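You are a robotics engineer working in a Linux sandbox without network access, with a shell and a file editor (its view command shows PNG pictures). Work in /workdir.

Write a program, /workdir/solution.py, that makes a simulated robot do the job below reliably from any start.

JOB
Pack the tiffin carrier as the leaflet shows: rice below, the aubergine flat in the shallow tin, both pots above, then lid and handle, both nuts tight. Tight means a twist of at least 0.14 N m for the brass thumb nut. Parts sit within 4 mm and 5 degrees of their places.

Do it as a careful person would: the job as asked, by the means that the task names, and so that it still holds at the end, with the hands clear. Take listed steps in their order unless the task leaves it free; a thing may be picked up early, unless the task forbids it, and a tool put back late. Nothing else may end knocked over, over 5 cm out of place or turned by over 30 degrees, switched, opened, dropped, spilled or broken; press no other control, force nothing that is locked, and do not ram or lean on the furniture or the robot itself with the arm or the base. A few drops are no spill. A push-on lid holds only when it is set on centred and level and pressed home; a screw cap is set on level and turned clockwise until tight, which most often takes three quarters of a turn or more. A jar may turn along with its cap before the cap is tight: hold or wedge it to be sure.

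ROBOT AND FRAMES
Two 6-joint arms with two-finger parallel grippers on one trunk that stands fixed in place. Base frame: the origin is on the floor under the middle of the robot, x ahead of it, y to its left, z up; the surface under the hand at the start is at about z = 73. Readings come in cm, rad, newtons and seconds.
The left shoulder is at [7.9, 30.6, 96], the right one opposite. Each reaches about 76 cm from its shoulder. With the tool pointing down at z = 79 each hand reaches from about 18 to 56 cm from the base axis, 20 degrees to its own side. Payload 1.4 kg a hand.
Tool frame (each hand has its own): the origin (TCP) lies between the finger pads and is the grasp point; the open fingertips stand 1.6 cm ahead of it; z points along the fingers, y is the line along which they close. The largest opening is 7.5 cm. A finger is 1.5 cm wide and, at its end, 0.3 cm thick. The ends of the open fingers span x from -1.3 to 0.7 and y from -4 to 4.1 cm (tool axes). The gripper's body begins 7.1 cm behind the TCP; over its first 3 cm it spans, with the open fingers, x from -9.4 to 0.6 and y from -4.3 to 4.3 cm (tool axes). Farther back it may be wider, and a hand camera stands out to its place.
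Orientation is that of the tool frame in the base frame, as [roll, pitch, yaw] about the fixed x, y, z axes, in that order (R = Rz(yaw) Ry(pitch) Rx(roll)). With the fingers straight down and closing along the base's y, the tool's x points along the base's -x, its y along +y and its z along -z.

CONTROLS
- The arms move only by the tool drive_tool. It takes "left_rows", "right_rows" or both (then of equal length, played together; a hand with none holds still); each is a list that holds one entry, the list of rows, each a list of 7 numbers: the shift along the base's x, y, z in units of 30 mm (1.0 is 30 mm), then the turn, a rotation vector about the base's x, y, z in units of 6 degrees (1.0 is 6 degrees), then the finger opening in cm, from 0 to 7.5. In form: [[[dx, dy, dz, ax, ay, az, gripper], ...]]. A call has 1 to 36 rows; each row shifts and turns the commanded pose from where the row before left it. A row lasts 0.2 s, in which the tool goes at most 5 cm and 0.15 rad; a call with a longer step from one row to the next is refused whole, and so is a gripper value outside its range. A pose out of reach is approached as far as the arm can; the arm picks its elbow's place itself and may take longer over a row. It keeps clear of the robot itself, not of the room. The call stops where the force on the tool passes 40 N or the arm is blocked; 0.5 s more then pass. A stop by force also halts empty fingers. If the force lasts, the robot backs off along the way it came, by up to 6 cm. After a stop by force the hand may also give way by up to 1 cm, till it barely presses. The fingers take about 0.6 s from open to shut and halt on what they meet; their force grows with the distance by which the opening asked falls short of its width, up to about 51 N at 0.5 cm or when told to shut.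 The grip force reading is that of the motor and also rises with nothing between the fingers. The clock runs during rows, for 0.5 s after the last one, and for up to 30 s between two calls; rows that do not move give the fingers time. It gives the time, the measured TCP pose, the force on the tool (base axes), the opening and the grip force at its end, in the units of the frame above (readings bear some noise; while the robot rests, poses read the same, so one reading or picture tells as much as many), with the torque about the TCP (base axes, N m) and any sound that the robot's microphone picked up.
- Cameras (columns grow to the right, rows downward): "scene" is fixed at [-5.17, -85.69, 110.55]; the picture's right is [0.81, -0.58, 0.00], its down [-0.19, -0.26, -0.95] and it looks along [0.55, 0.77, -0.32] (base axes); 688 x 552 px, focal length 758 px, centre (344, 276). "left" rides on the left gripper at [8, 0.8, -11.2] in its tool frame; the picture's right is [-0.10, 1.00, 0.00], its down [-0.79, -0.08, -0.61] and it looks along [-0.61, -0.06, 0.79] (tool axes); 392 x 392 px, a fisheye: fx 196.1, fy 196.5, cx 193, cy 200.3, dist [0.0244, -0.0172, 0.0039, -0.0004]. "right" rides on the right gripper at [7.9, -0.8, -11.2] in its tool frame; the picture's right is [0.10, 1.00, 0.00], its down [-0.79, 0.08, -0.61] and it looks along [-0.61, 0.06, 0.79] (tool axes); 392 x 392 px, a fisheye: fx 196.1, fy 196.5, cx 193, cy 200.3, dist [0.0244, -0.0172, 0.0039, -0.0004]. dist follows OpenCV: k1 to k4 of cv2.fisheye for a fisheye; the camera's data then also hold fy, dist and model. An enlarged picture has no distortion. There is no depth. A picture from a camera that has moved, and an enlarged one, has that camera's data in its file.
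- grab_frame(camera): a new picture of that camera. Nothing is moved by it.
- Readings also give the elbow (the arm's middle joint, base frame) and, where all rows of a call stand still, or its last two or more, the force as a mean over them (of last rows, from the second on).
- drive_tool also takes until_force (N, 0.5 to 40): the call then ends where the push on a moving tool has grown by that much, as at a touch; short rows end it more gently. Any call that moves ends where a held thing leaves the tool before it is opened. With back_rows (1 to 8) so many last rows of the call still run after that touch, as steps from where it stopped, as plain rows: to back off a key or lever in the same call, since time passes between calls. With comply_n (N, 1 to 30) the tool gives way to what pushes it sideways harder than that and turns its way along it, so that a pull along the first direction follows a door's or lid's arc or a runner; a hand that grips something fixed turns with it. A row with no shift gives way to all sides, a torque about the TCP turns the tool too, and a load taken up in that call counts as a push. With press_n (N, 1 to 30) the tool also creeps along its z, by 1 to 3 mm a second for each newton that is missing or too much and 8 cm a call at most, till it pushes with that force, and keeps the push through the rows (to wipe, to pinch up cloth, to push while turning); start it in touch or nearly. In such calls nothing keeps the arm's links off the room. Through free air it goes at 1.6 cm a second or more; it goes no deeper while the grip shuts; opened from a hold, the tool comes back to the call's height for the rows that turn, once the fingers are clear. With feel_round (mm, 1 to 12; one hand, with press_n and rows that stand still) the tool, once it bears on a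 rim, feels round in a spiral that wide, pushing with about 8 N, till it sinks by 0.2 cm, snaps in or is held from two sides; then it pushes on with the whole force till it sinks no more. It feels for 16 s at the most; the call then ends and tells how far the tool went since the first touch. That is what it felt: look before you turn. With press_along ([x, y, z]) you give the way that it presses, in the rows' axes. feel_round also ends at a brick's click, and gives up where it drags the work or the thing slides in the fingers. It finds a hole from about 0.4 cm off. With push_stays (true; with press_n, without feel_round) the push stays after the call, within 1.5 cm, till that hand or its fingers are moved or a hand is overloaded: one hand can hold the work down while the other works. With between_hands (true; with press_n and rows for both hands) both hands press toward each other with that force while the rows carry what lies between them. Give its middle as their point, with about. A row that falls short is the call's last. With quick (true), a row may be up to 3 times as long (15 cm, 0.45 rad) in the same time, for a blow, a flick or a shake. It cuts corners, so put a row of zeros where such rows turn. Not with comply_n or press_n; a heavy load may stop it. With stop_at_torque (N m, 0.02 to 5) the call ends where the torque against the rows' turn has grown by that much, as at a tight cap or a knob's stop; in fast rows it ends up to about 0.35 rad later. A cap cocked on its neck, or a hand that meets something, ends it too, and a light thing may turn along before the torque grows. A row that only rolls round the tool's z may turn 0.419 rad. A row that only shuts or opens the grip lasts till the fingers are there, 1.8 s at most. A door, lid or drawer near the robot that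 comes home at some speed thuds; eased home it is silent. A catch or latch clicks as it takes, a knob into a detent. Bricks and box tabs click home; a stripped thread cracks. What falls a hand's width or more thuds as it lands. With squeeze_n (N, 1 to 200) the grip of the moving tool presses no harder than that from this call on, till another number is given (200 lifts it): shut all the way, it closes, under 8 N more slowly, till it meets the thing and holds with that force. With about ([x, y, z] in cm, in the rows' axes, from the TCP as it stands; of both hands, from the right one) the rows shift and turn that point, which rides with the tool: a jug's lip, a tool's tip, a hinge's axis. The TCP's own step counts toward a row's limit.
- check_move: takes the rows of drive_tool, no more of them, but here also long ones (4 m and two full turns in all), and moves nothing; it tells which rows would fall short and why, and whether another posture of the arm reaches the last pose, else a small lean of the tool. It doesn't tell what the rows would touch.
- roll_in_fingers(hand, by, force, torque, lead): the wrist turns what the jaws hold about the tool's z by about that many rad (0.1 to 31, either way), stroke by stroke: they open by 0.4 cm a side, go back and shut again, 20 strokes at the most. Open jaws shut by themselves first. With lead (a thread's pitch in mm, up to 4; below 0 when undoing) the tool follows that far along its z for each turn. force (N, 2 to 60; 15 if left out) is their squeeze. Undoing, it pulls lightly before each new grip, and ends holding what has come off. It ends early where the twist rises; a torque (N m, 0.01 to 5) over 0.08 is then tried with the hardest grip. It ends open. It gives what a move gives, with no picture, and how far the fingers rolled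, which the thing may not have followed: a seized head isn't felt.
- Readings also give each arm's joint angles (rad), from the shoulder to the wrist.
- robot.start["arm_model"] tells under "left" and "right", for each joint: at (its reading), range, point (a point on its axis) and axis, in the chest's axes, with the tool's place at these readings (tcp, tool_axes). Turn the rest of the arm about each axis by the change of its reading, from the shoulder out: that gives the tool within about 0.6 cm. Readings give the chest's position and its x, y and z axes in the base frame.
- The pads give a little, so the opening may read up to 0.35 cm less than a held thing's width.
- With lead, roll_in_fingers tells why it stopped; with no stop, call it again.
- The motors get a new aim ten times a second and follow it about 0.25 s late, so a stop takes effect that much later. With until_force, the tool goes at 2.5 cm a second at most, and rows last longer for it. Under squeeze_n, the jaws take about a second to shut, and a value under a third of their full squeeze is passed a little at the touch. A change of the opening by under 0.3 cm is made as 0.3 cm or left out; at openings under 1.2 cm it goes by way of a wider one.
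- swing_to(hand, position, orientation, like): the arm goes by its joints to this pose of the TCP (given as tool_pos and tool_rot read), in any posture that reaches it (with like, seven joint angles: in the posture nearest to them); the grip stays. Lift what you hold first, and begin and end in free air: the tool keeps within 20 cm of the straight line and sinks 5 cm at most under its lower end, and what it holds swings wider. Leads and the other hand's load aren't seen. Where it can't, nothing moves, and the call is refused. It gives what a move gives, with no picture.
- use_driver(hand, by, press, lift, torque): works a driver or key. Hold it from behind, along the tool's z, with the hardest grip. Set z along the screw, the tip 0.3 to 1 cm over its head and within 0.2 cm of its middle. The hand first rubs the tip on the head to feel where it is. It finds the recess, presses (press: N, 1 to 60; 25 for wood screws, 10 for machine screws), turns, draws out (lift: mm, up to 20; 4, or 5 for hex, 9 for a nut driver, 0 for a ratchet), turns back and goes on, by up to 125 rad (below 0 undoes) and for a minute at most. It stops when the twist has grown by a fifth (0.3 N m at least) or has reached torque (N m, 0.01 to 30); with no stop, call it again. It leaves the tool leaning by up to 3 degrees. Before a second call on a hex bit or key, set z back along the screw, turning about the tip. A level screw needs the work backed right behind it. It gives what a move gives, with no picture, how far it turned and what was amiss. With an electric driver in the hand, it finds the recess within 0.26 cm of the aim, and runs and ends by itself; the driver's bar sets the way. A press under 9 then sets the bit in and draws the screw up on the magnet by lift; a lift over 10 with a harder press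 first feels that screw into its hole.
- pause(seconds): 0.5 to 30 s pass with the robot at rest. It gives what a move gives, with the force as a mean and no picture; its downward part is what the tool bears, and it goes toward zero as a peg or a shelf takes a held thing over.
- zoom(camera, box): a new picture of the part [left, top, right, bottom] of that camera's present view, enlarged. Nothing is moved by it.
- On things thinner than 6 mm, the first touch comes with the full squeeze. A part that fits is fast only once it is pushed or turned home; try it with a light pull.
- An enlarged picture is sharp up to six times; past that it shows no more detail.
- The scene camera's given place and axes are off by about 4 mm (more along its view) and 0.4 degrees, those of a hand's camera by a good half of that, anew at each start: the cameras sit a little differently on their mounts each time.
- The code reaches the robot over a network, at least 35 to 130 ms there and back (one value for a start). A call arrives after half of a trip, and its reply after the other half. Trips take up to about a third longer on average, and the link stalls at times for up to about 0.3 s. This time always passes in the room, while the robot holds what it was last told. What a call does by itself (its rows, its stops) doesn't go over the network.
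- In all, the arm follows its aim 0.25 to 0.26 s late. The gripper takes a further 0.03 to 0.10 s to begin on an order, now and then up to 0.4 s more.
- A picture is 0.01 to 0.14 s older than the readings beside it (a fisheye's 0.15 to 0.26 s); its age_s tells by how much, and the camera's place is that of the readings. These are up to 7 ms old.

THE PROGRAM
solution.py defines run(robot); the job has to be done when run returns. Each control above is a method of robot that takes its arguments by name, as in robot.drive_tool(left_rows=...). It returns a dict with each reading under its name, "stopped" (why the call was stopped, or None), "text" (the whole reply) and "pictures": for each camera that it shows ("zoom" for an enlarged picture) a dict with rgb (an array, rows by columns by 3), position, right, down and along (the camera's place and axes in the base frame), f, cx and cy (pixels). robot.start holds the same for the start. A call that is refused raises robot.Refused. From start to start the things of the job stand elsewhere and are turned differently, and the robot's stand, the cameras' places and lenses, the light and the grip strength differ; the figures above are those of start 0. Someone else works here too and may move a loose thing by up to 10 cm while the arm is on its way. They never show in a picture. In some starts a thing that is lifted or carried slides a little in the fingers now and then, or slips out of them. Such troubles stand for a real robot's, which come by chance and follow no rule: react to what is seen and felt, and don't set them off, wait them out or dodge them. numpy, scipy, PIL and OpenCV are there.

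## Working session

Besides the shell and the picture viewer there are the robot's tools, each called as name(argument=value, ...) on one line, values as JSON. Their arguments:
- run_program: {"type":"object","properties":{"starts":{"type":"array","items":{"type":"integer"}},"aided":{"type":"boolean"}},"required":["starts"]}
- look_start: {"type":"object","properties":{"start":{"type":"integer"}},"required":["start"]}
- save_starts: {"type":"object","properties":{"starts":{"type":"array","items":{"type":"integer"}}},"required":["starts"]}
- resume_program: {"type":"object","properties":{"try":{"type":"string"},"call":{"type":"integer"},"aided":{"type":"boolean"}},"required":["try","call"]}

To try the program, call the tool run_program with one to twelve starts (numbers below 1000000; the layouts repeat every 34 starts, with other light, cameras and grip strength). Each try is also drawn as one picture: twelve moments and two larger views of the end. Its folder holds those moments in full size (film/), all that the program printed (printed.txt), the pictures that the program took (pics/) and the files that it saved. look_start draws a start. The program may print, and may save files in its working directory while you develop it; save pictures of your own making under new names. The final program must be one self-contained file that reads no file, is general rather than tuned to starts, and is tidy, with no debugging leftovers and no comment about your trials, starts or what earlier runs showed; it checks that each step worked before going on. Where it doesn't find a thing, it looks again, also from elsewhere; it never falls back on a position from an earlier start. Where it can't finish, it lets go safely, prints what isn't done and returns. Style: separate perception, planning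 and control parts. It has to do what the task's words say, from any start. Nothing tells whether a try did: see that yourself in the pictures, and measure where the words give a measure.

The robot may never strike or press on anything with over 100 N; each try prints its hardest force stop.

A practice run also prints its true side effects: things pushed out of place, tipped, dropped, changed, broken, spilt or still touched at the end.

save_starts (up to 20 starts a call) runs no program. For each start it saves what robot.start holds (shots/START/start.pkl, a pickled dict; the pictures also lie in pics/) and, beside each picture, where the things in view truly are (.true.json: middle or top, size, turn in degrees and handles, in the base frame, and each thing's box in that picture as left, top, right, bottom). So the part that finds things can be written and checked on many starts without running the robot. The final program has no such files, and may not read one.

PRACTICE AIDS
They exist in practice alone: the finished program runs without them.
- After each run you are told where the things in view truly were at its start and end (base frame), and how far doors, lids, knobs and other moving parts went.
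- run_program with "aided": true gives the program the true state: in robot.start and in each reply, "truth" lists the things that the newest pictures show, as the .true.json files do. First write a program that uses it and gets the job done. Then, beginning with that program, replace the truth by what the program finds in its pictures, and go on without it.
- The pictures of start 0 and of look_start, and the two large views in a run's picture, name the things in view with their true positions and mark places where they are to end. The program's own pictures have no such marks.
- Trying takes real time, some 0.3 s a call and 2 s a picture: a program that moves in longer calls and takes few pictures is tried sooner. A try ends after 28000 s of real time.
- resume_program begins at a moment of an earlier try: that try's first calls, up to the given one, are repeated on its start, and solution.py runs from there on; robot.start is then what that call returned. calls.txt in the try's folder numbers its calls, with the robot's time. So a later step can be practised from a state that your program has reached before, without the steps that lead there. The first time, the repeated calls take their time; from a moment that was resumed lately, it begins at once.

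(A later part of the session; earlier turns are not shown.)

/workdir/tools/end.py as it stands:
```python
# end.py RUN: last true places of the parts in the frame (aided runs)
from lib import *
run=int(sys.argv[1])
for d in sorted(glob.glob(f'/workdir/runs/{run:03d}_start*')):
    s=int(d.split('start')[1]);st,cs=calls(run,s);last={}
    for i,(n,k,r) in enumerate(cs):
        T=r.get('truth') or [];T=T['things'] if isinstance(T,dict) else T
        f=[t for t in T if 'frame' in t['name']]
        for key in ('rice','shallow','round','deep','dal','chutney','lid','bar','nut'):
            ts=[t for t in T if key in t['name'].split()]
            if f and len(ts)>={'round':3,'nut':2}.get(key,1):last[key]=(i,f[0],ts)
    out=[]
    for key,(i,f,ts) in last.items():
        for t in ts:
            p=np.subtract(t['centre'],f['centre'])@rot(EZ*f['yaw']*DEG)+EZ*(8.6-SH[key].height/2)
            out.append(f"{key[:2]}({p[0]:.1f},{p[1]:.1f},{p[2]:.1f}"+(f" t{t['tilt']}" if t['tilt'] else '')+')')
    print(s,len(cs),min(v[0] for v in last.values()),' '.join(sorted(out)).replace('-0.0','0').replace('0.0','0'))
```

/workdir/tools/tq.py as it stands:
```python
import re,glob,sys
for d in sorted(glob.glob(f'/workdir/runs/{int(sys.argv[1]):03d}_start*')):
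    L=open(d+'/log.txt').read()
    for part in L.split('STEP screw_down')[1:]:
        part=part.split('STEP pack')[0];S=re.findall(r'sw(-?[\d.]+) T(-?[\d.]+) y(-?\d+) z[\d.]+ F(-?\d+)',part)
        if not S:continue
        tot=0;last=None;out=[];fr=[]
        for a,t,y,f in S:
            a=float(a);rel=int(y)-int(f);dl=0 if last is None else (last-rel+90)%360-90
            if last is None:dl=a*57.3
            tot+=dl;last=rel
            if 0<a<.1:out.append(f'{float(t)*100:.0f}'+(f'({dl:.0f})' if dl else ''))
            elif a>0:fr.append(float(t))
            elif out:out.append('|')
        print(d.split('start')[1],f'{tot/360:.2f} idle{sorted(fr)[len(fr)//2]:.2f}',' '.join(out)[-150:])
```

run_program(starts=[62,70,73,75,77,79,87,89,91,95,97,99], aided=true)

```text
start 62: the program ran to its end; ended at 1248 s after 935 calls; force stops 0; side effects: none; picture: runs/018_start62/film.png
truly, at the start (base frame, cm): tiffin frame middle [40.9, 8.7, 82.8], turned -89.0 degrees; rice tin middle [46.1, 29.3, 76.6], turned -89.0 degrees; shallow tin middle [29.2, 27.1, 75.7], turned -89.0 degrees; deep tin middle [46.6, -11.2, 76.6], turned -89.0 degrees; golden aubergine round middle [20.7, 45.6, 75.6], turned 47.0 degrees; golden aubergine round middle [32.0, 42.8, 75.6], turned 11.0 degrees; golden aubergine round middle [45.2, 41.8, 75.4], turned -82.0 degrees; dal pot middle [52.4, -31.8, 75.4], turned 153.0 degrees; chutney pot middle [34.4, -27.3, 75.9], turned 129.0 degrees; tiffin lid middle [30.3, -9.4, 75.5], turned -164.0 degrees; handle bar middle [19.4, 13.5, 76.7], turned 98.0 degrees; brass thumb nut middle [19.2, -12.6, 75.0], turned -167.0 degrees; brass thumb nut middle [24.4, -27.0, 75.0], turned 94.0 degrees; green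 styling board middle [35.9, 8.7, 73.6], turned -89.0 degrees; long platter middle [32.0, 42.8, 74.5], turned -89.0 degrees
truly, at the end (base frame, cm): tiffin frame middle [34.2, 6.6, 82.8], turned -122.0 degrees; rice tin middle [34.2, 6.5, 77.1], turned -122.0 degrees; shallow tin middle [34.1, 6.6, 81.0], turned 58.0 degrees; deep tin middle [34.2, 6.7, 84.9], turned -122.0 degrees; golden aubergine round middle [31.4, 8.2, 80.7], turned -73.0 degrees; tiffin lid middle [34.2, 6.6, 88.0], turned -169.0 degrees; handle bar middle [34.1, 6.6, 91.9], turned 58.0 degrees; brass thumb nut middle [38.1, 12.9, 90.7], turned -124.0 degrees; brass thumb nut middle [30.3, 0.3, 90.7], turned -135.0 degrees; long platter middle [32.0, 42.8, 74.5], turned -89.0 degrees; green styling board middle [35.9, 8.7, 73.6], turned -89.0 degrees; red towel middle [52.1, 57.8, 75.5], its own corners [[61.4, 50.6, 73.1], [50.7, 59.8, 73.1], [47.1, 51.2, 73.1], [60.1, 62.3, 73.1]], 21% lying open
The carrier is packed, and both nuts are tight.

start 70: the program ran to its end; ended at 1249 s after 912 calls; force stops 0; side effects: none; picture: runs/018_start70/film.png
truly, at the start (base frame, cm): tiffin frame middle [46.3, 3.0, 82.8], turned -90.0 degrees; rice tin middle [53.0, 22.4, 76.6], turned 89.0 degrees; shallow tin middle [34.8, 21.5, 75.7], turned -90.0 degrees; deep tin middle [51.8, -17.0, 76.6], turned -90.0 degrees; golden aubergine round middle [35.3, 36.7, 75.6], turned 117.0 degrees; golden aubergine round middle [23.5, 29.4, 75.0], turned -167.0 degrees; golden aubergine round middle [45.9, 37.2, 75.6], turned 110.0 degrees; dal pot middle [54.5, -37.6, 75.5], turned -164.0 degrees; chutney pot middle [27.2, -35.5, 75.9], turned -67.0 degrees;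 tiffin lid middle [32.1, -16.4, 75.5], turned -2.0 degrees; handle bar middle [25.6, 7.9, 76.7], turned 87.0 degrees; brass thumb nut middle [40.1, -30.3, 75.0], turned -10.0 degrees; brass thumb nut middle [45.7, -34.2, 75.0], turned -179.0 degrees; green styling board middle [41.3, 3.0, 73.6], turned -90.0 degrees; long platter middle [37.8, 37.2, 74.5], turned -90.0 degrees
truly, at the end (base frame, cm): tiffin frame middle [32.1, -8.8, 82.8], turned -31.0 degrees; rice tin middle [32.0, -8.7, 77.1], turned -31.0 degrees; shallow tin middle [32.1, -8.8, 81.0], turned -31.0 degrees; deep tin middle [32.2, -8.8, 84.9], turned -31.0 degrees; tiffin lid middle [32.2, -8.7, 88.0], turned -78.0 degrees; handle bar middle [32.1, -8.7, 91.9], turned 149.0 degrees; brass thumb nut middle [25.8, -5.0, 90.7], turned 50.0 degrees; brass thumb nut middle [38.4, -12.6, 90.7], turned -166.0 degrees; long platter middle [37.8, 37.2, 74.5], turned -90.0 degrees; green styling board middle [41.3, 3.0, 73.6], turned -90.0 degrees
Trying again: the nut is not to be seen in the fingers
The carrier is packed, and both nuts are tight.

start 73: the program ran to its end; ended at 917 s after 747 calls; force stops 0; side effects: none; picture: runs/018_start73/film.png
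truly, at the start (base frame, cm): tiffin frame middle [51.0, 8.0, 82.8], turned -89.0 degrees; rice tin middle [56.3, 28.6, 76.6], turned -89.0 degrees; shallow tin middle [39.3, 26.4, 75.7], turned -89.0 degrees; deep tin middle [56.7, -11.9, 76.6], turned -89.0 degrees; golden aubergine round middle [28.9, 39.5, 75.4], turned -40.0 degrees; golden aubergine round middle [41.7, 48.8, 74.5], turned -95.0 degrees; golden aubergine round middle [60.8, 43.1, 75.0], turned -155.0 degrees; dal pot middle [62.2, -26.4, 75.9], turned 171.0 degrees; chutney pot middle [41.5, -30.1, 75.9], turned 19.0 degrees; tiffin lid middle [39.2, -9.6, 75.5], turned -89.0 degrees; handle bar middle [31.7, 7.2, 76.7], turned -64.0 degrees; brass thumb nut middle [33.1, -28.6, 75.0], turned 22.0 degrees; brass thumb nut middle [30.2, -18.7, 75.0], turned 101.0 degrees; green styling board middle [46.0, 8.0, 73.6], turned -89.0 degrees; long platter middle [42.1, 42.1, 74.5], turned -89.0 degrees
truly, at the end (base frame, cm): tiffin frame middle [34.2, 5.9, 82.8], turned -119.0 degrees; rice tin middle [34.1, 6.0, 77.1], turned -119.0 degrees; shallow tin middle [34.3, 5.8, 81.0], turned -119.0 degrees; deep tin middle [34.4, 5.9, 84.9], turned -119.0 degrees; tiffin lid middle [34.3, 6.0, 88.0], turned -104.0 degrees; handle bar middle [39.9, 28.8, 75.1], turned 60.0 degrees; brass thumb nut middle [33.1, -28.6, 75.0], turned 22.0 degrees; brass thumb nut middle [30.2, -18.7, 75.0], turned 101.0 degrees; long platter middle [42.1, 42.1, 74.5], turned -89.0 degrees; green styling board middle [46.0, 8.0, 73.6], turned -89.0 degrees
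Trying again: the handle has moved
Trying again: the handle has moved
Trying again: no grip suits the handle
Trying again: the handle has moved
Trying again: the handle has moved
Trying again: no grip suits the handle
Trying again: the handle has moved
Gave up (the handle has moved). Not done: handle, nut, nut.

start 75: the program ran to its end; ended at 1302 s after 931 calls; force stops 0; side effects: none; picture: runs/018_start75/film.png
truly, at the start (base frame, cm): tiffin frame middle [55.5, 7.4, 82.8], turned 80.0 degrees; rice tin middle [56.0, 27.8, 76.6], turned -90.0 degrees; shallow tin middle [39.0, 26.0, 75.7], turned -90.0 degrees; deep tin middle [55.7, -12.7, 76.6], turned -90.0 degrees; golden aubergine round middle [37.1, 41.3, 75.6], turned 0.0 degrees; golden aubergine round middle [27.9, 33.4, 75.0], turned -84.0 degrees; golden aubergine round middle [50.2, 41.6, 75.6], turned 110.0 degrees; dal pot middle [61.7, -27.6, 75.9], turned -40.0 degrees; chutney pot middle [43.1, -29.8, 75.9], turned -36.0 degrees; tiffin lid middle [34.2, -14.3, 75.5], turned -89.0 degrees; handle bar middle [34.1, 5.4, 76.7], turned -27.0 degrees; brass thumb nut middle [31.5, -29.2, 75.0], turned -125.0 degrees; brass thumb nut middle [44.1, -21.6, 75.0], turned -82.0 degrees; green styling board middle [45.3, 7.4, 73.6], turned -90.0 degrees; long platter middle [42.1, 41.6, 74.5], turned -90.0 degrees
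truly, at the end (base frame, cm): tiffin frame middle [33.7, -6.2, 82.8], turned -23.0 degrees; rice tin middle [33.8, -6.3, 77.1], turned 156.0 degrees; shallow tin middle [33.8, -6.3, 81.0], turned -23.0 degrees; deep tin middle [33.8, -6.2, 84.9], turned -23.0 degrees; tiffin lid middle [33.7, -6.2, 88.0], turned -68.0 degrees; handle bar middle [33.7, -6.3, 91.9], turned 156.0 degrees; brass thumb nut middle [40.5, -9.2, 90.7], turned -10.0 degrees; brass thumb nut middle [27.0, -3.3, 90.7], turned -30.0 degrees; long platter middle [42.1, 41.6, 74.5], turned -90.0 degrees; green styling board middle [45.3, 7.4, 73.6], turned -90.0 degrees
Trying again: the frame is not where it was
Trying again: the handle does not sit right
Trying again: the nut is not where it was
The carrier is packed, and both nuts are tight.

start 77: the program ran to its end; ended at 1286 s after 959 calls; force stops 0; side effects: none; picture: runs/018_start77/film.png
truly, at the start (base frame, cm): tiffin frame middle [45.1, -6.8, 82.8], turned -90.0 degrees; rice tin middle [50.8, 13.7, 76.6], turned -90.0 degrees; shallow tin middle [33.7, 11.8, 75.7], turned -90.0 degrees; deep tin middle [50.4, -26.8, 76.6], turned -90.0 degrees; golden aubergine round middle [22.5, 9.6, 75.0], turned -81.0 degrees; golden aubergine round middle [31.6, 30.5, 75.6], turned -110.0 degrees; golden aubergine round middle [47.5, 26.9, 75.6], turned 112.0 degrees; dal pot middle [51.5, -47.2, 75.5], turned -74.0 degrees; chutney pot middle [40.3, -42.9, 75.9], turned -23.0 degrees; tiffin lid middle [33.0, -24.2, 75.5], turned -90.0 degrees; handle bar middle [30.0, -9.2, 76.7], turned -49.0 degrees; brass thumb nut middle [30.8, -45.5, 75.0], turned -37.0 degrees; brass thumb nut middle [26.0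, -41.4, 75.0], turned -103.0 degrees; green styling board middle [40.1, -6.8, 73.6], turned -90.0 degrees; long platter middle [36.9, 27.5, 74.5], turned -90.0 degrees
truly, at the end (base frame, cm): tiffin frame middle [30.6, -6.3, 82.8], turned -30.0 degrees; rice tin middle [30.6, -6.3, 77.1], turned 150.0 degrees; shallow tin middle [30.6, -6.3, 81.0], turned -30.0 degrees; deep tin middle [30.6, -6.3, 84.9], turned 150.0 degrees; tiffin lid middle [30.5, -6.3, 88.0], turned -121.0 degrees; handle bar middle [30.5, -6.4, 91.9], turned 150.0 degrees; brass thumb nut middle [24.2, -2.5, 90.7], turned 117.0 degrees; brass thumb nut middle [37.0, -10.0, 90.7], turned -114.0 degrees; long platter middle [36.9, 27.5, 74.5], turned -90.0 degrees; green styling board middle [40.1, -6.8, 73.6], turned -90.0 degrees; red towel middle [57.1, 42.8, 75.5], its own corners [[66.4, 35.6, 73.1], [55.7, 44.8, 73.1], [52.1, 36.2, 73.1], [65.2, 47.2, 73.1]], 21% lying open
Trying again: the deep tin has moved
Trying again: stopped in row 7 (right hand): the held thing left the tool; the commanded pose is now the measured one
Trying again: the arm fell short
Trying again: the nut does not sit right
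The carrier is packed, and both nuts are tight.

start 79: the program ran to its end; ended at 243 s after 151 calls; force stops 0; side effects: none; picture: runs/018_start79/film.png
truly, at the start (base frame, cm): tiffin frame middle [51.3, 13.0, 82.8], turned -90.0 degrees; rice tin middle [56.8, 33.5, 76.6], turned -90.0 degrees; shallow tin middle [36.9, 31.3, 75.7], turned -163.0 degrees; deep tin middle [56.8, -7.0, 76.6], turned -90.0 degrees; golden aubergine round middle [29.3, 46.0, 75.4], turned 133.0 degrees; golden aubergine round middle [42.7, 49.5, 75.6], turned -48.0 degrees; golden aubergine round middle [59.2, 47.3, 75.0], turned 121.0 degrees; dal pot middle [59.9, -27.6, 75.5], turned -42.0 degrees; chutney pot middle [39.9, -23.4, 75.9], turned -127.0 degrees; tiffin lid middle [39.3, -4.5, 75.5], turned -90.0 degrees; handle bar middle [35.8, 13.0, 76.7], turned -90.0 degrees; brass thumb nut middle [30.1, -22.4, 75.0], turned 4.0 degrees; brass thumb nut middle [29.4, -12.4, 75.0], turned -156.0 degrees; green styling board middle [46.3, 13.0, 73.6], turned -90.0 degrees; long platter middle [42.8, 47.2, 74.5], turned -90.0 degrees; dish cloth middle [2.9, -72.9, 91.1], its own corners [[18.2, -56.8, 91.1], [-12.1, -57.6, 91.1], [-11.8, -88.0, 91.1], [18.4, -87.2, 91.1]], 100% lying open
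truly, at the end (base frame, cm): tiffin frame middle [51.3, 13.0, 82.8], turned -90.0 degrees; rice tin middle [56.8, 33.5, 76.6], turned -90.0 degrees; shallow tin middle [36.9, 31.3, 75.7], turned -163.0 degrees; deep tin middle [56.8, -7.0, 76.6], turned -90.0 degrees; golden aubergine round middle [29.3, 46.0, 75.4], turned 133.0 degrees; golden aubergine round middle [42.7, 49.5, 75.6], turned -48.0 degrees; golden aubergine round middle [59.2, 47.3, 75.0], turned 121.0 degrees; dal pot middle [59.9, -27.6, 75.5], turned -42.0 degrees; chutney pot middle [39.9, -23.4, 75.9], turned -127.0 degrees; tiffin lid middle [39.3, -4.5, 75.5], turned -90.0 degrees; handle bar middle [35.8, 13.0, 76.7], turned -90.0 degrees; brass thumb nut middle [30.1, -22.4, 75.0], turned 4.0 degrees; brass thumb nut middle [29.4, -12.4, 75.0], turned -156.0 degrees; long platter middle [42.8, 47.2, 74.5], turned -90.0 degrees; green styling board middle [46.3, 13.0, 73.6], turned -90.0 degrees
Gave up (not found: dal pot). Not done: rice tin, shallow tin, aubergine round, aubergine round, aubergine round, deep tin, dal pot, chutney pot, lid, handle, nut, nut.

start 87: the program ran to its end; ended at 1128 s after 818 calls; force stops 0; side effects: none; picture: runs/018_start87/film.png
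truly, at the start (base frame, cm): tiffin frame middle [46.4, -6.8, 82.8], turned -90.0 degrees; rice tin middle [51.7, 13.7, 76.6], turned -90.0 degrees; shallow tin middle [34.7, 11.6, 75.7], turned -90.0 degrees; deep tin middle [52.0, -26.8, 76.6], turned -90.0 degrees; golden aubergine round middle [25.3, 25.5, 75.5], turned 94.0 degrees; golden aubergine round middle [37.9, 32.8, 74.9], turned -23.0 degrees; golden aubergine round middle [45.6, 27.4, 75.6], turned 110.0 degrees; dal pot middle [60.3, -40.8, 75.9], turned -104.0 degrees; chutney pot middle [38.1, -46.9, 75.6], turned -179.0 degrees; tiffin lid middle [34.5, -24.4, 75.5], turned -90.0 degrees; handle bar middle [25.1, 0.5, 76.7], turned -92.0 degrees; brass thumb nut middle [26.1, -33.8, 75.0], turned -120.0 degrees; brass thumb nut middle [30.4, -42.7, 75.0], turned 2.0 degrees; long platter middle [37.6, 27.3, 74.5], turned -90.0 degrees; green styling board middle [41.4, -6.9, 73.6], turned -90.0 degrees; red towel middle [57.1, 42.8, 75.5], its own corners [[66.4, 35.6, 73.1], [55.7, 44.8, 73.1], [52.1, 36.2, 73.1], [65.1, 47.3, 73.1]], 21% lying open
truly, at the end (base frame, cm): tiffin frame middle [36.8, -6.0, 82.8], turned -62.0 degrees; rice tin middle [36.8, -5.9, 77.1], turned -62.0 degrees; shallow tin middle [36.7, -6.1, 81.0], turned -62.0 degrees; deep tin middle [36.8, -6.0, 84.9], turned -62.0 degrees; golden aubergine round middle [39.5, -4.7, 80.7], turned -156.0 degrees; golden aubergine round middle [34.1, -4.5, 80.7], turned -144.0 degrees; golden aubergine round middle [37.0, -9.2, 80.7], turned 94.0 degrees; dal pot middle [35.6, -3.4, 84.6], turned 28.0 degrees; chutney pot middle [38.4, -8.6, 84.6], turned -115.0 degrees; tiffin lid middle [36.8, -6.1, 88.0], turned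 -137.0 degrees; handle bar middle [36.8, -6.1, 91.9], turned 118.0 degrees; brass thumb nut middle [33.3, 0.6, 90.7], turned 28.0 degrees; brass thumb nut middle [40.2, -12.5, 90.7], turned 132.0 degrees; long platter middle [37.6, 27.3, 74.5], turned -90.0 degrees; green styling board middle [41.4, -6.9, 73.6], turned -90.0 degrees; red towel middle [57.1, 42.8, 75.5], its own corners [[66.4, 35.6, 73.1], [55.7, 44.8, 73.1], [52.1, 36.2, 73.1], [65.1, 47.3, 73.1]], 21% lying open
Trying again: the aubergine round has moved
The carrier is packed, and both nuts are tight.

start 89: the program ran to its end; ended at 1405 s after 1053 calls; force stops 0; side effects: none; picture: runs/018_start89/film.png
truly, at the start (base frame, cm): tiffin frame middle [51.2, -7.6, 82.8], turned -90.0 degrees; rice tin middle [56.7, 12.9, 76.6], turned -90.0 degrees; shallow tin middle [39.7, 10.8, 75.7], turned -90.0 degrees; deep tin middle [56.8, -27.6, 76.6], turned -90.0 degrees; golden aubergine round middle [28.9, 30.6, 75.3], turned 112.0 degrees; golden aubergine round middle [42.7, 33.2, 74.5], turned -74.0 degrees; golden aubergine round middle [50.7, 26.6, 75.6], turned 110.0 degrees; dal pot middle [63.8, -44.7, 75.9], turned 36.0 degrees; chutney pot middle [53.5, -44.8, 75.9], turned 35.0 degrees; tiffin lid middle [39.3, -25.2, 75.5], turned -90.0 degrees; handle bar middle [32.3, -8.2, 76.7], turned -54.0 degrees; brass thumb nut middle [38.7, -48.0, 73.8], turned -76.0 degrees; brass thumb nut middle [36.2, -41.7, 75.0], turned -25.0 degrees; green styling board middle [46.2, -7.6, 73.6], turned -90.0 degrees; long platter middle [42.6, 26.5, 74.5], turned -90.0 degrees
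truly, at the end (base frame, cm): tiffin frame middle [34.3, -6.7, 82.8], turned -32.0 degrees; rice tin middle [34.3, -6.7, 77.1], turned 148.0 degrees; shallow tin middle [34.4, -6.7, 81.0], turned -32.0 degrees; deep tin middle [34.4, -6.7, 84.9], turned -32.0 degrees; golden aubergine round middle [37.5, -7.0, 80.7], turned -26.0 degrees; golden aubergine round middle [32.8, -9.5, 80.7], turned 84.0 degrees; golden aubergine round middle [32.9, -4.2, 80.7], turned 49.0 degrees; dal pot middle [36.8, -8.1, 84.6], turned 42.0 degrees; chutney pot middle [31.8, -5.0, 84.6], turned 122.0 degrees; tiffin lid middle [34.4, -6.6, 88.0], turned -63.0 degrees; handle bar middle [34.4, -6.7, 91.9], turned -32.0 degrees; brass thumb nut middle [40.5, -10.7, 90.7], turned 42.0 degrees; brass thumb nut middle [28.0, -2.8, 90.7], turned 101.0 degrees; long platter middle [42.6, 26.5, 74.5], turned -90.0 degrees; green styling board middle [46.2, -7.6, 73.6], turned -90.0 degrees
Trying again: the fingers missed the aubergine round
Trying again: the aubergine round is not where it was
The carrier is packed, and both nuts are tight.

start 91: the program ran to its end; ended at 1160 s after 889 calls; force stops 0; side effects: none; picture: runs/018_start91/film.png
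truly, at the start (base frame, cm): tiffin frame middle [45.8, 6.4, 82.8], turned -90.0 degrees; rice tin middle [51.2, 26.9, 76.6], turned -90.0 degrees; shallow tin middle [30.8, 25.9, 75.7], turned 154.0 degrees; deep tin middle [51.3, -13.6, 76.6], turned -90.0 degrees; golden aubergine round middle [26.1, 40.2, 75.6], turned -44.0 degrees; golden aubergine round middle [36.8, 45.9, 74.9], turned -141.0 degrees; golden aubergine round middle [45.2, 40.6, 75.6], turned 110.0 degrees; dal pot middle [52.1, -35.8, 74.7], turned -110.0 degrees; chutney pot middle [41.9, -31.2, 75.9], turned 146.0 degrees; tiffin lid middle [33.8, -11.1, 75.5], turned -90.0 degrees; handle bar middle [22.8, 4.2, 76.7], turned -88.0 degrees; brass thumb nut middle [30.4, -20.8, 75.0], turned 37.0 degrees; brass thumb nut middle [26.6, -28.1, 75.0], turned 143.0 degrees; green styling board middle [40.8, 6.4, 73.6], turned -90.0 degrees; long platter middle [37.2, 40.6, 74.5], turned -90.0 degrees; tiffin leaflet middle [71.7, 15.0, 86.3], turned -91.0 degrees
truly, at the end (base frame, cm): tiffin frame middle [36.8, 6.8, 82.8], turned -120.0 degrees; rice tin middle [36.7, 6.8, 77.1], turned -121.0 degrees; shallow tin middle [36.9, 6.8, 81.0], turned -121.0 degrees; deep tin middle [36.9, 6.8, 84.9], turned -120.0 degrees; tiffin lid middle [36.9, 6.8, 88.0], turned -75.0 degrees; handle bar middle [36.8, 6.6, 91.9], turned -120.0 degrees; brass thumb nut middle [33.1, 0.4, 90.7], turned 32.0 degrees; brass thumb nut middle [40.6, 13.1, 90.7], turned 118.0 degrees; long platter middle [37.2, 40.6, 74.5], turned -90.0 degrees; green styling board middle [40.8, 6.4, 73.6], turned -90.0 degrees
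Trying again: the nut is not where it was
The carrier is packed, and both nuts are tight.

start 95: the program ran to its end; ended at 1433 s after 1015 calls; force stops 0; side effects: none; picture: runs/018_start95/film.png
truly, at the start (base frame, cm): tiffin frame middle [51.3, 8.0, 82.8], turned -90.0 degrees; rice tin middle [56.8, 28.5, 76.6], turned -90.0 degrees; shallow tin middle [39.8, 26.5, 75.7], turned -90.0 degrees; deep tin middle [56.8, -12.0, 76.6], turned -90.0 degrees; golden aubergine round middle [42.1, 45.5, 75.6], turned -30.0 degrees; golden aubergine round middle [29.2, 18.3, 75.0], turned -178.0 degrees; golden aubergine round middle [56.7, 42.1, 75.4], turned -49.0 degrees; dal pot middle [56.2, -35.2, 74.7], turned -14.0 degrees; chutney pot middle [46.1, -30.0, 75.9], turned 86.0 degrees; tiffin lid middle [39.3, -9.5, 75.5], turned -90.0 degrees; handle bar middle [35.8, 8.0, 76.7], turned -90.0 degrees; brass thumb nut middle [39.9, -27.7, 75.0], turned 48.0 degrees; brass thumb nut middle [29.7, -13.5, 75.0], turned 148.0 degrees; green styling board middle [46.3, 8.0, 73.6], turned -90.0 degrees; long platter middle [42.8, 42.2, 74.5], turned -90.0 degrees
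truly, at the end (base frame, cm): tiffin frame middle [34.2, 6.8, 82.8], turned -127.0 degrees; rice tin middle [34.3, 6.8, 77.1], turned -127.0 degrees; shallow tin middle [34.3, 6.7, 81.0], turned -127.0 degrees; deep tin middle [34.4, 6.8, 84.9], turned -127.0 degrees; tiffin lid middle [34.3, 6.9, 88.0], turned -69.0 degrees; handle bar middle [34.1, 6.8, 91.9], turned 53.0 degrees; brass thumb nut middle [29.8, 0.9, 90.7], turned 159.0 degrees; brass thumb nut middle [38.7, 12.7, 90.7], turned 167.0 degrees; long platter middle [42.8, 42.2, 74.5], turned -90.0 degrees; green styling board middle [46.3, 8.0, 73.6], turned -90.0 degrees
Trying again: the shallow tin has moved
The carrier is packed, and both nuts are tight.

start 97: the program ran to its end; ended at 1164 s after 853 calls; force stops 0; side effects: none; picture: runs/018_start97/film.png
truly, at the start (base frame, cm): tiffin frame middle [46.3, -2.0, 82.8], turned -90.0 degrees; rice tin middle [51.8, 18.5, 76.6], turned -90.0 degrees; shallow tin middle [34.8, 16.5, 75.7], turned -90.0 degrees; deep tin middle [51.8, -22.0, 76.6], turned -90.0 degrees; golden aubergine round middle [35.6, 37.3, 75.0], turned 17.0 degrees; golden aubergine round middle [23.9, 20.5, 75.0], turned 12.0 degrees; golden aubergine round middle [56.9, 31.6, 75.0], turned -130.0 degrees; dal pot middle [52.4, -42.1, 75.6], turned 76.0 degrees; chutney pot middle [32.8, -42.8, 75.4], turned -54.0 degrees; tiffin lid middle [34.3, -19.5, 75.5], turned -90.0 degrees; handle bar middle [28.7, -0.9, 76.7], turned -134.0 degrees; brass thumb nut middle [29.5, -35.4, 75.0], turned -64.0 degrees; brass thumb nut middle [24.6, -16.7, 75.0], turned 15.0 degrees; green styling board middle [41.3, -2.0, 73.6], turned -90.0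 degrees; long platter middle [37.8, 32.2, 74.5], turned -90.0 degrees
truly, at the end (base frame, cm): tiffin frame middle [31.6, -1.8, 82.8], turned -31.0 degrees; rice tin middle [31.7, -1.8, 77.1], turned -30.0 degrees; shallow tin middle [31.7, -1.9, 81.0], turned -30.0 degrees; deep tin middle [31.6, -1.9, 84.9], turned -31.0 degrees; golden aubergine round middle [30.1, 0.9, 80.7], turned -132.0 degrees; golden aubergine round middle [34.9, -2.1, 80.7], turned 159.0 degrees; golden aubergine round middle [30.4, -4.8, 80.7], turned 110.0 degrees; dal pot middle [34.2, -3.2, 84.6], turned 153.0 degrees; chutney pot middle [29.0, -0.3, 84.6], turned -138.0 degrees; tiffin lid middle [31.6, -2.0, 88.0], turned -132.0 degrees; handle bar middle [31.5, -1.9, 91.9], turned -31.0 degrees; brass thumb nut middle [25.3, 1.9, 90.7], turned -62.0 degrees; brass thumb nut middle [38.0, -5.6, 90.7], turned -47.0 degrees; long platter middle [37.8, 32.2, 74.5], turned -90.0 degrees; green styling board middle [41.3, -2.0, 73.6], turned -90.0 degrees
The carrier is packed, and both nuts are tight.

start 99: the program ran to its end; ended at 1171 s after 869 calls; force stops 0; side effects: none; picture: runs/018_start99/film.png
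truly, at the start (base frame, cm): tiffin frame middle [51.3, 12.8, 82.8], turned -90.0 degrees; rice tin middle [56.9, 33.2, 76.6], turned -90.0 degrees; shallow tin middle [39.9, 31.4, 75.7], turned -90.0 degrees; deep tin middle [56.6, -7.3, 76.6], turned -90.0 degrees; golden aubergine round middle [33.8, 49.8, 75.6], turned -13.0 degrees; golden aubergine round middle [28.8, 21.9, 75.0], turned -71.0 degrees; golden aubergine round middle [51.1, 47.0, 75.6], turned 110.0 degrees; dal pot middle [60.3, -23.7, 75.9], turned 153.0 degrees; chutney pot middle [42.3, -25.5, 75.9], turned 108.0 degrees; tiffin lid middle [39.1, -4.6, 75.5], turned -90.0 degrees; handle bar middle [35.8, 12.9, 76.7], turned -90.0 degrees; brass thumb nut middle [39.5, -15.6, 75.0], turned -90.0 degrees; brass thumb nut middle [30.9, -19.7, 75.0], turned 40.0 degrees; green styling board middle [46.3, 12.8, 73.6], turned -90.0 degrees; long platter middle [43.1, 47.0, 74.5], turned -90.0 degrees; tiffin leaflet middle [78.0, 18.4, 86.3], turned -87.0 degrees
truly, at the end (base frame, cm): tiffin frame middle [34.0, -3.7, 82.8], turned 152.0 degrees; rice tin middle [33.9, -3.6, 77.1], turned 152.0 degrees; shallow tin middle [34.0, -3.6, 81.0], turned -28.0 degrees; deep tin middle [34.1, -3.7, 84.9], turned -28.0 degrees; tiffin lid middle [34.1, -3.7, 88.0], turned -74.0 degrees; handle bar middle [33.9, -3.7, 91.9], turned -28.0 degrees; brass thumb nut middle [40.5, -7.1, 90.7], turned -57.0 degrees; brass thumb nut middle [27.4, -0.2, 90.7], turned 145.0 degrees; green styling board middle [46.3, 12.8, 73.6], turned -90.0 degrees; long platter middle [43.1, 47.1, 74.5], turned -90.0 degrees
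The carrier is packed, and both nuts are tight.
```

```bash
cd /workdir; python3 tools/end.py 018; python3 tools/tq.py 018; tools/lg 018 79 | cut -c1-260
```

```text
62 935 934 ba(0.1,-0.1,15.2) ch(-3.1,-0.4,8.7) da(2.8,0,8.7) de(-0.1,-0.1,8.3) li(0,0,12.5) nu(-7.4,0,15.7) nu(7.4,0,15.7) ri(0.1,0.1,0.5) ro(-2.6,1.9,5.7) ro(0.1,-3.2,5.7) ro(2.8,1.6,5.7) sh(0.1,-0.1,5.3)
70 912 485 ba(-0.1,0.1,15.2) ch(-2.9,0.1,8.7) da(3.0,0.2,8.7) de(0.1,0.1,8.3) li(0,0.1,12.5) nu(-7.4,0,15.7) nu(7.4,0,15.7) ri(-0.1,0,0.5) ro(-2.4,1.5,5.7) ro(0.4,-3.2,5.7) ro(3.1,1.4,5.8) sh(0,0,5.3)
73 747 746 ba(-22.8,-6.1,-1.6 t97) ch(2.8,0.2,8.7) da(-3.2,0.2,8.7) de(-0.1,0.2,8.3) li(-0.1,0,12.5) nu(23.5,8.4,0) nu(30.7,15.8,0) ri(0,-0.1,0.5) ro(-0.2,3.1,5.8) ro(-2.7,-1.6,5.7) ro(2.8,-1.1,5.7) sh(0,0.1,5.3)
75 931 930 ba(0,-0.1,15.2) ch(-3.0,0,8.7) da(2.9,0.1,8.7) de(0.1,0,8.3) li(0,0,12.5) nu(-7.3,0.1,15.7) nu(7.4,-0.1,15.7) ri(0.1,-0.1,0.5) ro(-2.5,1.5,5.7) ro(0.2,-3.2,5.7) ro(2.8,1.5,5.7) sh(0.1,-0.1,5.3)
77 959 958 ba(0,-0.1,15.2) ch(-2.9,0,8.7) da(3.1,0.3,8.7) de(0,0,8.3) li(-0.1,-0.1,12.5) nu(-7.4,0.1,15.7) nu(7.4,0,15.7) ri(0,0,0.5) ro(-2.7,1.7,5.7) ro(0.2,-3.1,5.7) ro(2.8,1.4,5.7) sh(0,0,5.3)
79 151 150 ba(0,-15.5,0) ch(36.4,-11.4,0) da(40.6,8.6,-0.4 t19) de(20,5.5,0) li(17.5,-12.0,0) nu(25.4,-21.9,0) nu(35.4,-21.2,0) ri(-20.5,5.5,0) ro(-33.0,-22.0,0.4 t9) ro(-34.3,7.9,0) ro(-36.5,-8.6,0.5) sh(-18.3,-14.4,0)
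87 818 817 ba(0.1,0,15.2) ch(3.0,0.2,8.7) da(-2.9,0.2,8.7) de(0,0,8.3) li(0.1,0,12.5) nu(-7.5,0,15.7) nu(7.3,0,15.7) ri(-0.1,0,0.5) ro(-2.6,-1.7,5.7) ro(0.1,3.0,5.7) ro(2.9,-1.3,5.7) sh(0,-0.1,5.3)
89 1053 1052 ba(0.1,0.1,15.2) ch(-3.0,0.1,8.7) da(2.9,0.1,8.7) de(0.1,0.1,8.3) li(0,0.1,12.5) nu(-7.4,0,15.7) nu(7.4,-0.1,15.7) ri(0,0,0.5) ro(-2.5,1.4,5.7) ro(0.2,-3.2,5.7) ro(2.9,1.4,5.7) sh(0.1,0.1,5.3)
91 889 888 ba(0.2,0.1,15.2) ch(2.7,0.1,8.7) da(-3.1,0.2,8.7) de(-0.1,0.1,8.3) li(-0.1,0.1,12.5) nu(-7.4,0.1,15.7) nu(7.4,0,15.7) ri(0,-0.1,0.5) ro(-2.7,-1.3,5.7) ro(0.1,3.3,5.7) ro(2.8,-1.4,5.7) sh(-0.1,0.1,5.3)
95 1015 1014 ba(0.1,-0.1,15.2) ch(2.9,0.1,8.7) da(-3.2,0.1,8.7) de(-0.1,0.2,8.3) li(-0.1,0,12.5) nu(-7.4,0,15.7) nu(7.4,0,15.7) ri(-0.1,0.1,0.5) ro(0,3.4,5.7) ro(-2.7,-1.4,5.7) ro(2.7,-1.3,5.7) sh(0,0.1,5.3)
97 853 852 ba(0,-0.1,15.2) ch(-3.0,-0.1,8.7) da(2.9,0.1,8.7) de(0.1,-0.1,8.3) li(0.1,-0.2,12.5) nu(-7.3,-0.1,15.7) nu(7.4,0,15.7) ri(0.1,0.1,0.5) ro(-2.7,1.5,5.7) ro(0.5,-3.2,5.7) ro(3.0,1.4,5.7) sh(0.1,0,5.3)
99 869 868 ba(0.1,0,15.2) ch(3.0,0,8.7) da(-2.9,-0.3,8.7) de(-0.1,0,8.3) li(-0.1,0,12.5) nu(-7.3,0,15.7) nu(7.5,0,15.7) ri(0.1,0,0.5) ro(-0.2,3.1,5.7) ro(-2.8,-1.6,5.7) ro(2.7,-1.5,5.7) sh(0,-0.1,5.3)
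62 6.01 idle0.06 28(1) 29(3) 40(1)
62 6.01 idle0.05 26(1) 25(2) 26(3) 28(2) 32(2)
70 6.00 idle0.05 26(2) 28(2) 24(3) 45(1) 68(1)
70 6.01 idle0.06 25(1) 23(2) 28 25(3) 26(2) 39(1) 59
75 5.99 idle0.04 25(1) 32(2) 29(3)
75 5.99 idle0.07 27(1) 26(2) 30(2) 32(3)
77 5.99 idle0.06 26(1) 29(2) 29(3)
77 6.01 idle0.07 28(3) 29(2) 29(2) 30(3) 54(1)
87 6.01 idle0.07 27 27(2) 29(3) 28(2) 31(3) 41(1)
87 6.01 idle0.08 17(1) 29(2) 26(3) 50(1) 66
89 6.01 idle0.05 30(1) 29(2)
89 6.00 idle0.05 27(1) 28(2) 27(3) 69(1) 88
91 6.33 idle0.05 11 22 19(2) 28(2) 27(2) 42(2) 65
91 5.98 idle0.04 21(2) 29(3) 28(2)
95 6.00 idle0.07 7(2) 6(3) 7(3) 10(3) 8(3) 6(3) 10(2) 7(2) 7(3) 5(3) 8(2) 10(3) 5(3) 6(3) 9(2) 6(3) | | | 27(2) 31(2) 29(3) 41 53(1)
95 5.98 idle0.05 3) 5(2) 8(2) 7(3) 4(3) 4(3) 4(3) 6(3) 7(2) 3(3) 7(3) 9(3) | | | | | 1(3) 5(3) 2(2) 9(3) 13(3) 14(2) 17(3) 15(3) 24(3) 27(2) 22(3) 32(2) 27(2) 38(3) 54
97 6.01 idle0.06 28(1) 29(3) 26(2) 28(3) 32(2) 32(1)
97 6.00 idle0.06 26(1) 30(2) 28(3) 30(3) 39(1)
99 6.00 idle0.04 11(2) 17(2) 16(2) 21(3) 25(3) 27(2) 27(2) 27(3) 41(1) 49
99 6.00 idle0.05 29(1) 40(3)

[c0 p0] STEP get_bearings []; went left [32. 10. 100.] hd0 ln9 room0.22 off [.47 .03]; went left [40. 16. 99.] hd-74 ln6 room0.18 off [.51 .03]; went left [27. 30. 100.] hd0 ln-0 room0.18 off [.17 .02]; went right [32. -10. 100.] hd-0 ln9 room0.22 off [.39 .01
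[c24 p15] discover left platter [41.9 47.7 74.5] t0 err[-.9 .5 -.] T0; frame [50.4 13.5 82.8] t0 err[-.9 .5 -.] T0; rice [55.9 34.1 76.6] t0 err[-.9 .6 -.] T0; shallow [35.9 31.9 75.7] t0 err[-1. .6 .; went left [27. 30. 100.] hd0 ln-0 room0.15 off [.51 .03]; 
[c34 p23] discover right frame [50.4 13.2 82.8] t0 err[-.9 .2 -.] T0; round [55.4 -26.9 79.9] t18 err[-3.8 -74.2 4.9] T0; deep [56. -6.9 76.6] t0 err[-.8 .1 -.] T0; chutney [39.4 -23.5 75.9] t0 err[-.
[c34 p23] discover right | missing ['dal', 'nut', 'nut']; went right [27. -30. 100.] hd-0 ln-0 room0.19 off [.21 .02]; went left [40. 16. 99.5] hd-30 ln32 room0.77 off [.32 .02]
[c40 p27] discover left nut [28.4 -12.1 74.9] t0 err[-1. .3 -.1] T0 | missing ['dal', 'nut']; went left [28. 46. 99.5] hd60 ln32 room0.66 off [.33 .02]
[c42 p28] discover left | missing ['dal', 'nut']; went left [52. 46. 99.5] hd30 ln32 room0.55 off [.29 .02]
[c44 p29] discover left | missing ['dal', 'nut']; went left [27. 30. 100.] hd0 ln-0 room0.15 off [.19 .02]; went right [28. -28. 99.5] hd0 ln15 room0.42 off [.35 .02]
[c49 p32] discover right nut [29.4 -22.3 74.9] t0 err[-.7 .1 -.1] T0 | missing ['dal']; went right [52. -28. 99.5] hd0 ln32 room0.76 off [.17 .02]
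[c51 p33] discover right | missing ['dal']; went right [27. -30. 100.] hd-0 ln-0 room0.20 off [.35 .02]; went left [28. 28. 99.5] hd0 ln15 room0.39 off [.4 .02]
[c56 p36] discover left | missing ['dal']; went left [27. 30. 100.] hd0 ln-0 room0.15 off [.37 .03]; went right [28. -4. 99.5] hd60 ln15 room0.45 off [.4 .01]
[c60 p38] discover right | missing ['dal']; went right [27. -30. 100.] hd-0 ln-0 room0.20 off [.48 .02]; went left [52. 28. 99.5] hd0 ln32 room0.68 off [.39 .02]
[c64 p40] discover left | missing ['dal']; went left [27. 30. 100.] hd0 ln-0 room0.15 off [.59 .02]; went right [52. -4. 99.5] hd30 ln32 room0.31 off [.52 .01]
[c68 p42] discover right | missing ['dal']; went right [27. -30. 100.] hd-0 ln-0 room0.20 off [.34 .]; went left [40. 40. 99.5] hd-30 ln32 room0.55 off [.57 .02]
[c72 p44] discover left | missing ['dal']; went left [27. 30. 100.] hd0 ln-0 room0.15 off [.62 .03]; went right [40. -10. 99.5] hd-30 ln32 room0.43 off [.43 .03]
[c76 p46] discover right | missing ['dal']; went right [27. -30. 100.] hd-0 ln-0 room0.20 off [.25 .03]; went left [40. 10. 99.5] hd30 ln32 room0.36 off [.31 .01]
[c80 p48] discover left | missing ['dal']; went left [34. 46. 99.5] hd-90 ln-15 room0.27 off [.18 .02]
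[c83 p50] discover left | missing ['dal']; went left [40. 46. 99.5] hd-30 ln32 room0.45 off [.23 .03]
[c85 p51] discover left | missing ['dal']; went left [27. 30. 100.] hd0 ln-0 room0.14 off [.51 .01]; went right [34. -28. 99.5] hd-60 ln15 room0.32 off [.17 .03]
[c89 p53] discover right | missing ['dal']; went right [52. -16. 99.5] hd-30 ln32 room0.41 off [.12 .02]
[c91 p54] discover right | missing ['dal']; went right [27. -30. 100.] hd-0 ln-0 room0.20 off [.31 .02]; went left [34. 28. 99.5] hd-60 ln15 room0.29 off [.49 .02]
[c96 p57] discover left | missing ['dal']; went left [27. 30. 100.] hd0 ln-0 room0.14 off [.49 .02]; went right [34. -10. 99.5] hd90 ln32 room0.51 off [.09 .01]
[c100 p59] discover right | missing ['dal']; went right [27. -30. 100.] hd-0 ln-0 room0.19 off [.23 .03]; went left [52. 16. 99.5] hd30 ln32 room0.30 off [.21 .01]
[c104 p61] discover left | missing ['dal']; went left [27. 30. 100.] hd0 ln-0 room0.14 off [.4 .03]; went right [52. -16. 99.5] hd60 ln32 room0.45 off [.44 .03]
[c108 p63] discover right | missing ['dal']; went right [27. -30. 100.] hd-0 ln-0 room0.19 off [.5 .03]; went left [46. 28. 99.5] hd60 ln32 room0.31 off [.27 .02]
[c112 p65] discover left | missing ['dal']; went left [27. 30. 100.] hd0 ln-0 room0.14 off [.3 .03]; went right [46. -22. 99.5] hd60 ln32 room0.54 off [.59 .02]
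[c116 p67] discover right | missing ['dal']; went right [27. -30. 100.] hd-0 ln-0 room0.19 off [.37 .02]; went left [46. 22. 99.5] hd-60 ln32 room0.47 off [.23 .01]
[c120 p69] discover left | missing ['dal']; went left [40. 46. 99.5] hd90 ln32 room0.30 off [.29 .03]
[c123 p71] discover left | missing ['dal']; went left [52. 34. 99.5] hd60 ln32 room0.27 off [.32 .03]
[c125 p72] discover left | missing ['dal']; went left [27. 30. 100.] hd0 ln-0 room0.14 off [.27 .02]; went right [34. -28. 99.5] hd60 ln15 room0.34 off [.41 .03]
[c130 p75] discover right | missing ['dal']; went right [40. -16. 99.5] hd0 ln32 room0.77 off [.15 .02]
[c132 p76] discover right | missing ['dal']; went right [27. -30. 100.] hd-0 ln-0 room0.19 off [.34 .03]; went left [34. 28. 99.5] hd60 ln15 room0.26 off [.5 .03]
[c137 p79] discover left | missing ['dal']; went left [27. 30. 100.] hd0 ln-0 room0.14 off [.47 .02]; went right [22. -4. 99.5] hd0 ln32 room0.46 off [.26 .03]
[c141 p81] discover right | missing ['dal']; went right [27. -30. 100.] hd-0 ln-0 room0.19 off [.29 .04]; went left [52. 40. 99.5] hd-30 ln32 room0.42 off [.46 .01]
[c145 p83] discover left | missing ['dal']; went left [27. 30. 100.] hd0 ln-0 room0.14 off [.52 .02]; went right [46. -4. 99.5] hd-30 ln32 room0.19 off [.32 .03]
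[c149 p85] discover right | missing ['dal']
[c149 p85] SETBACK not found: dal pot
[c149 p85] STEP <lambda> []
[c149 p85] STEP g []; went right [27. -30. 100.] hd-0 ln-0 room0.19 off [.3 .02]
[c151 p86] END
```

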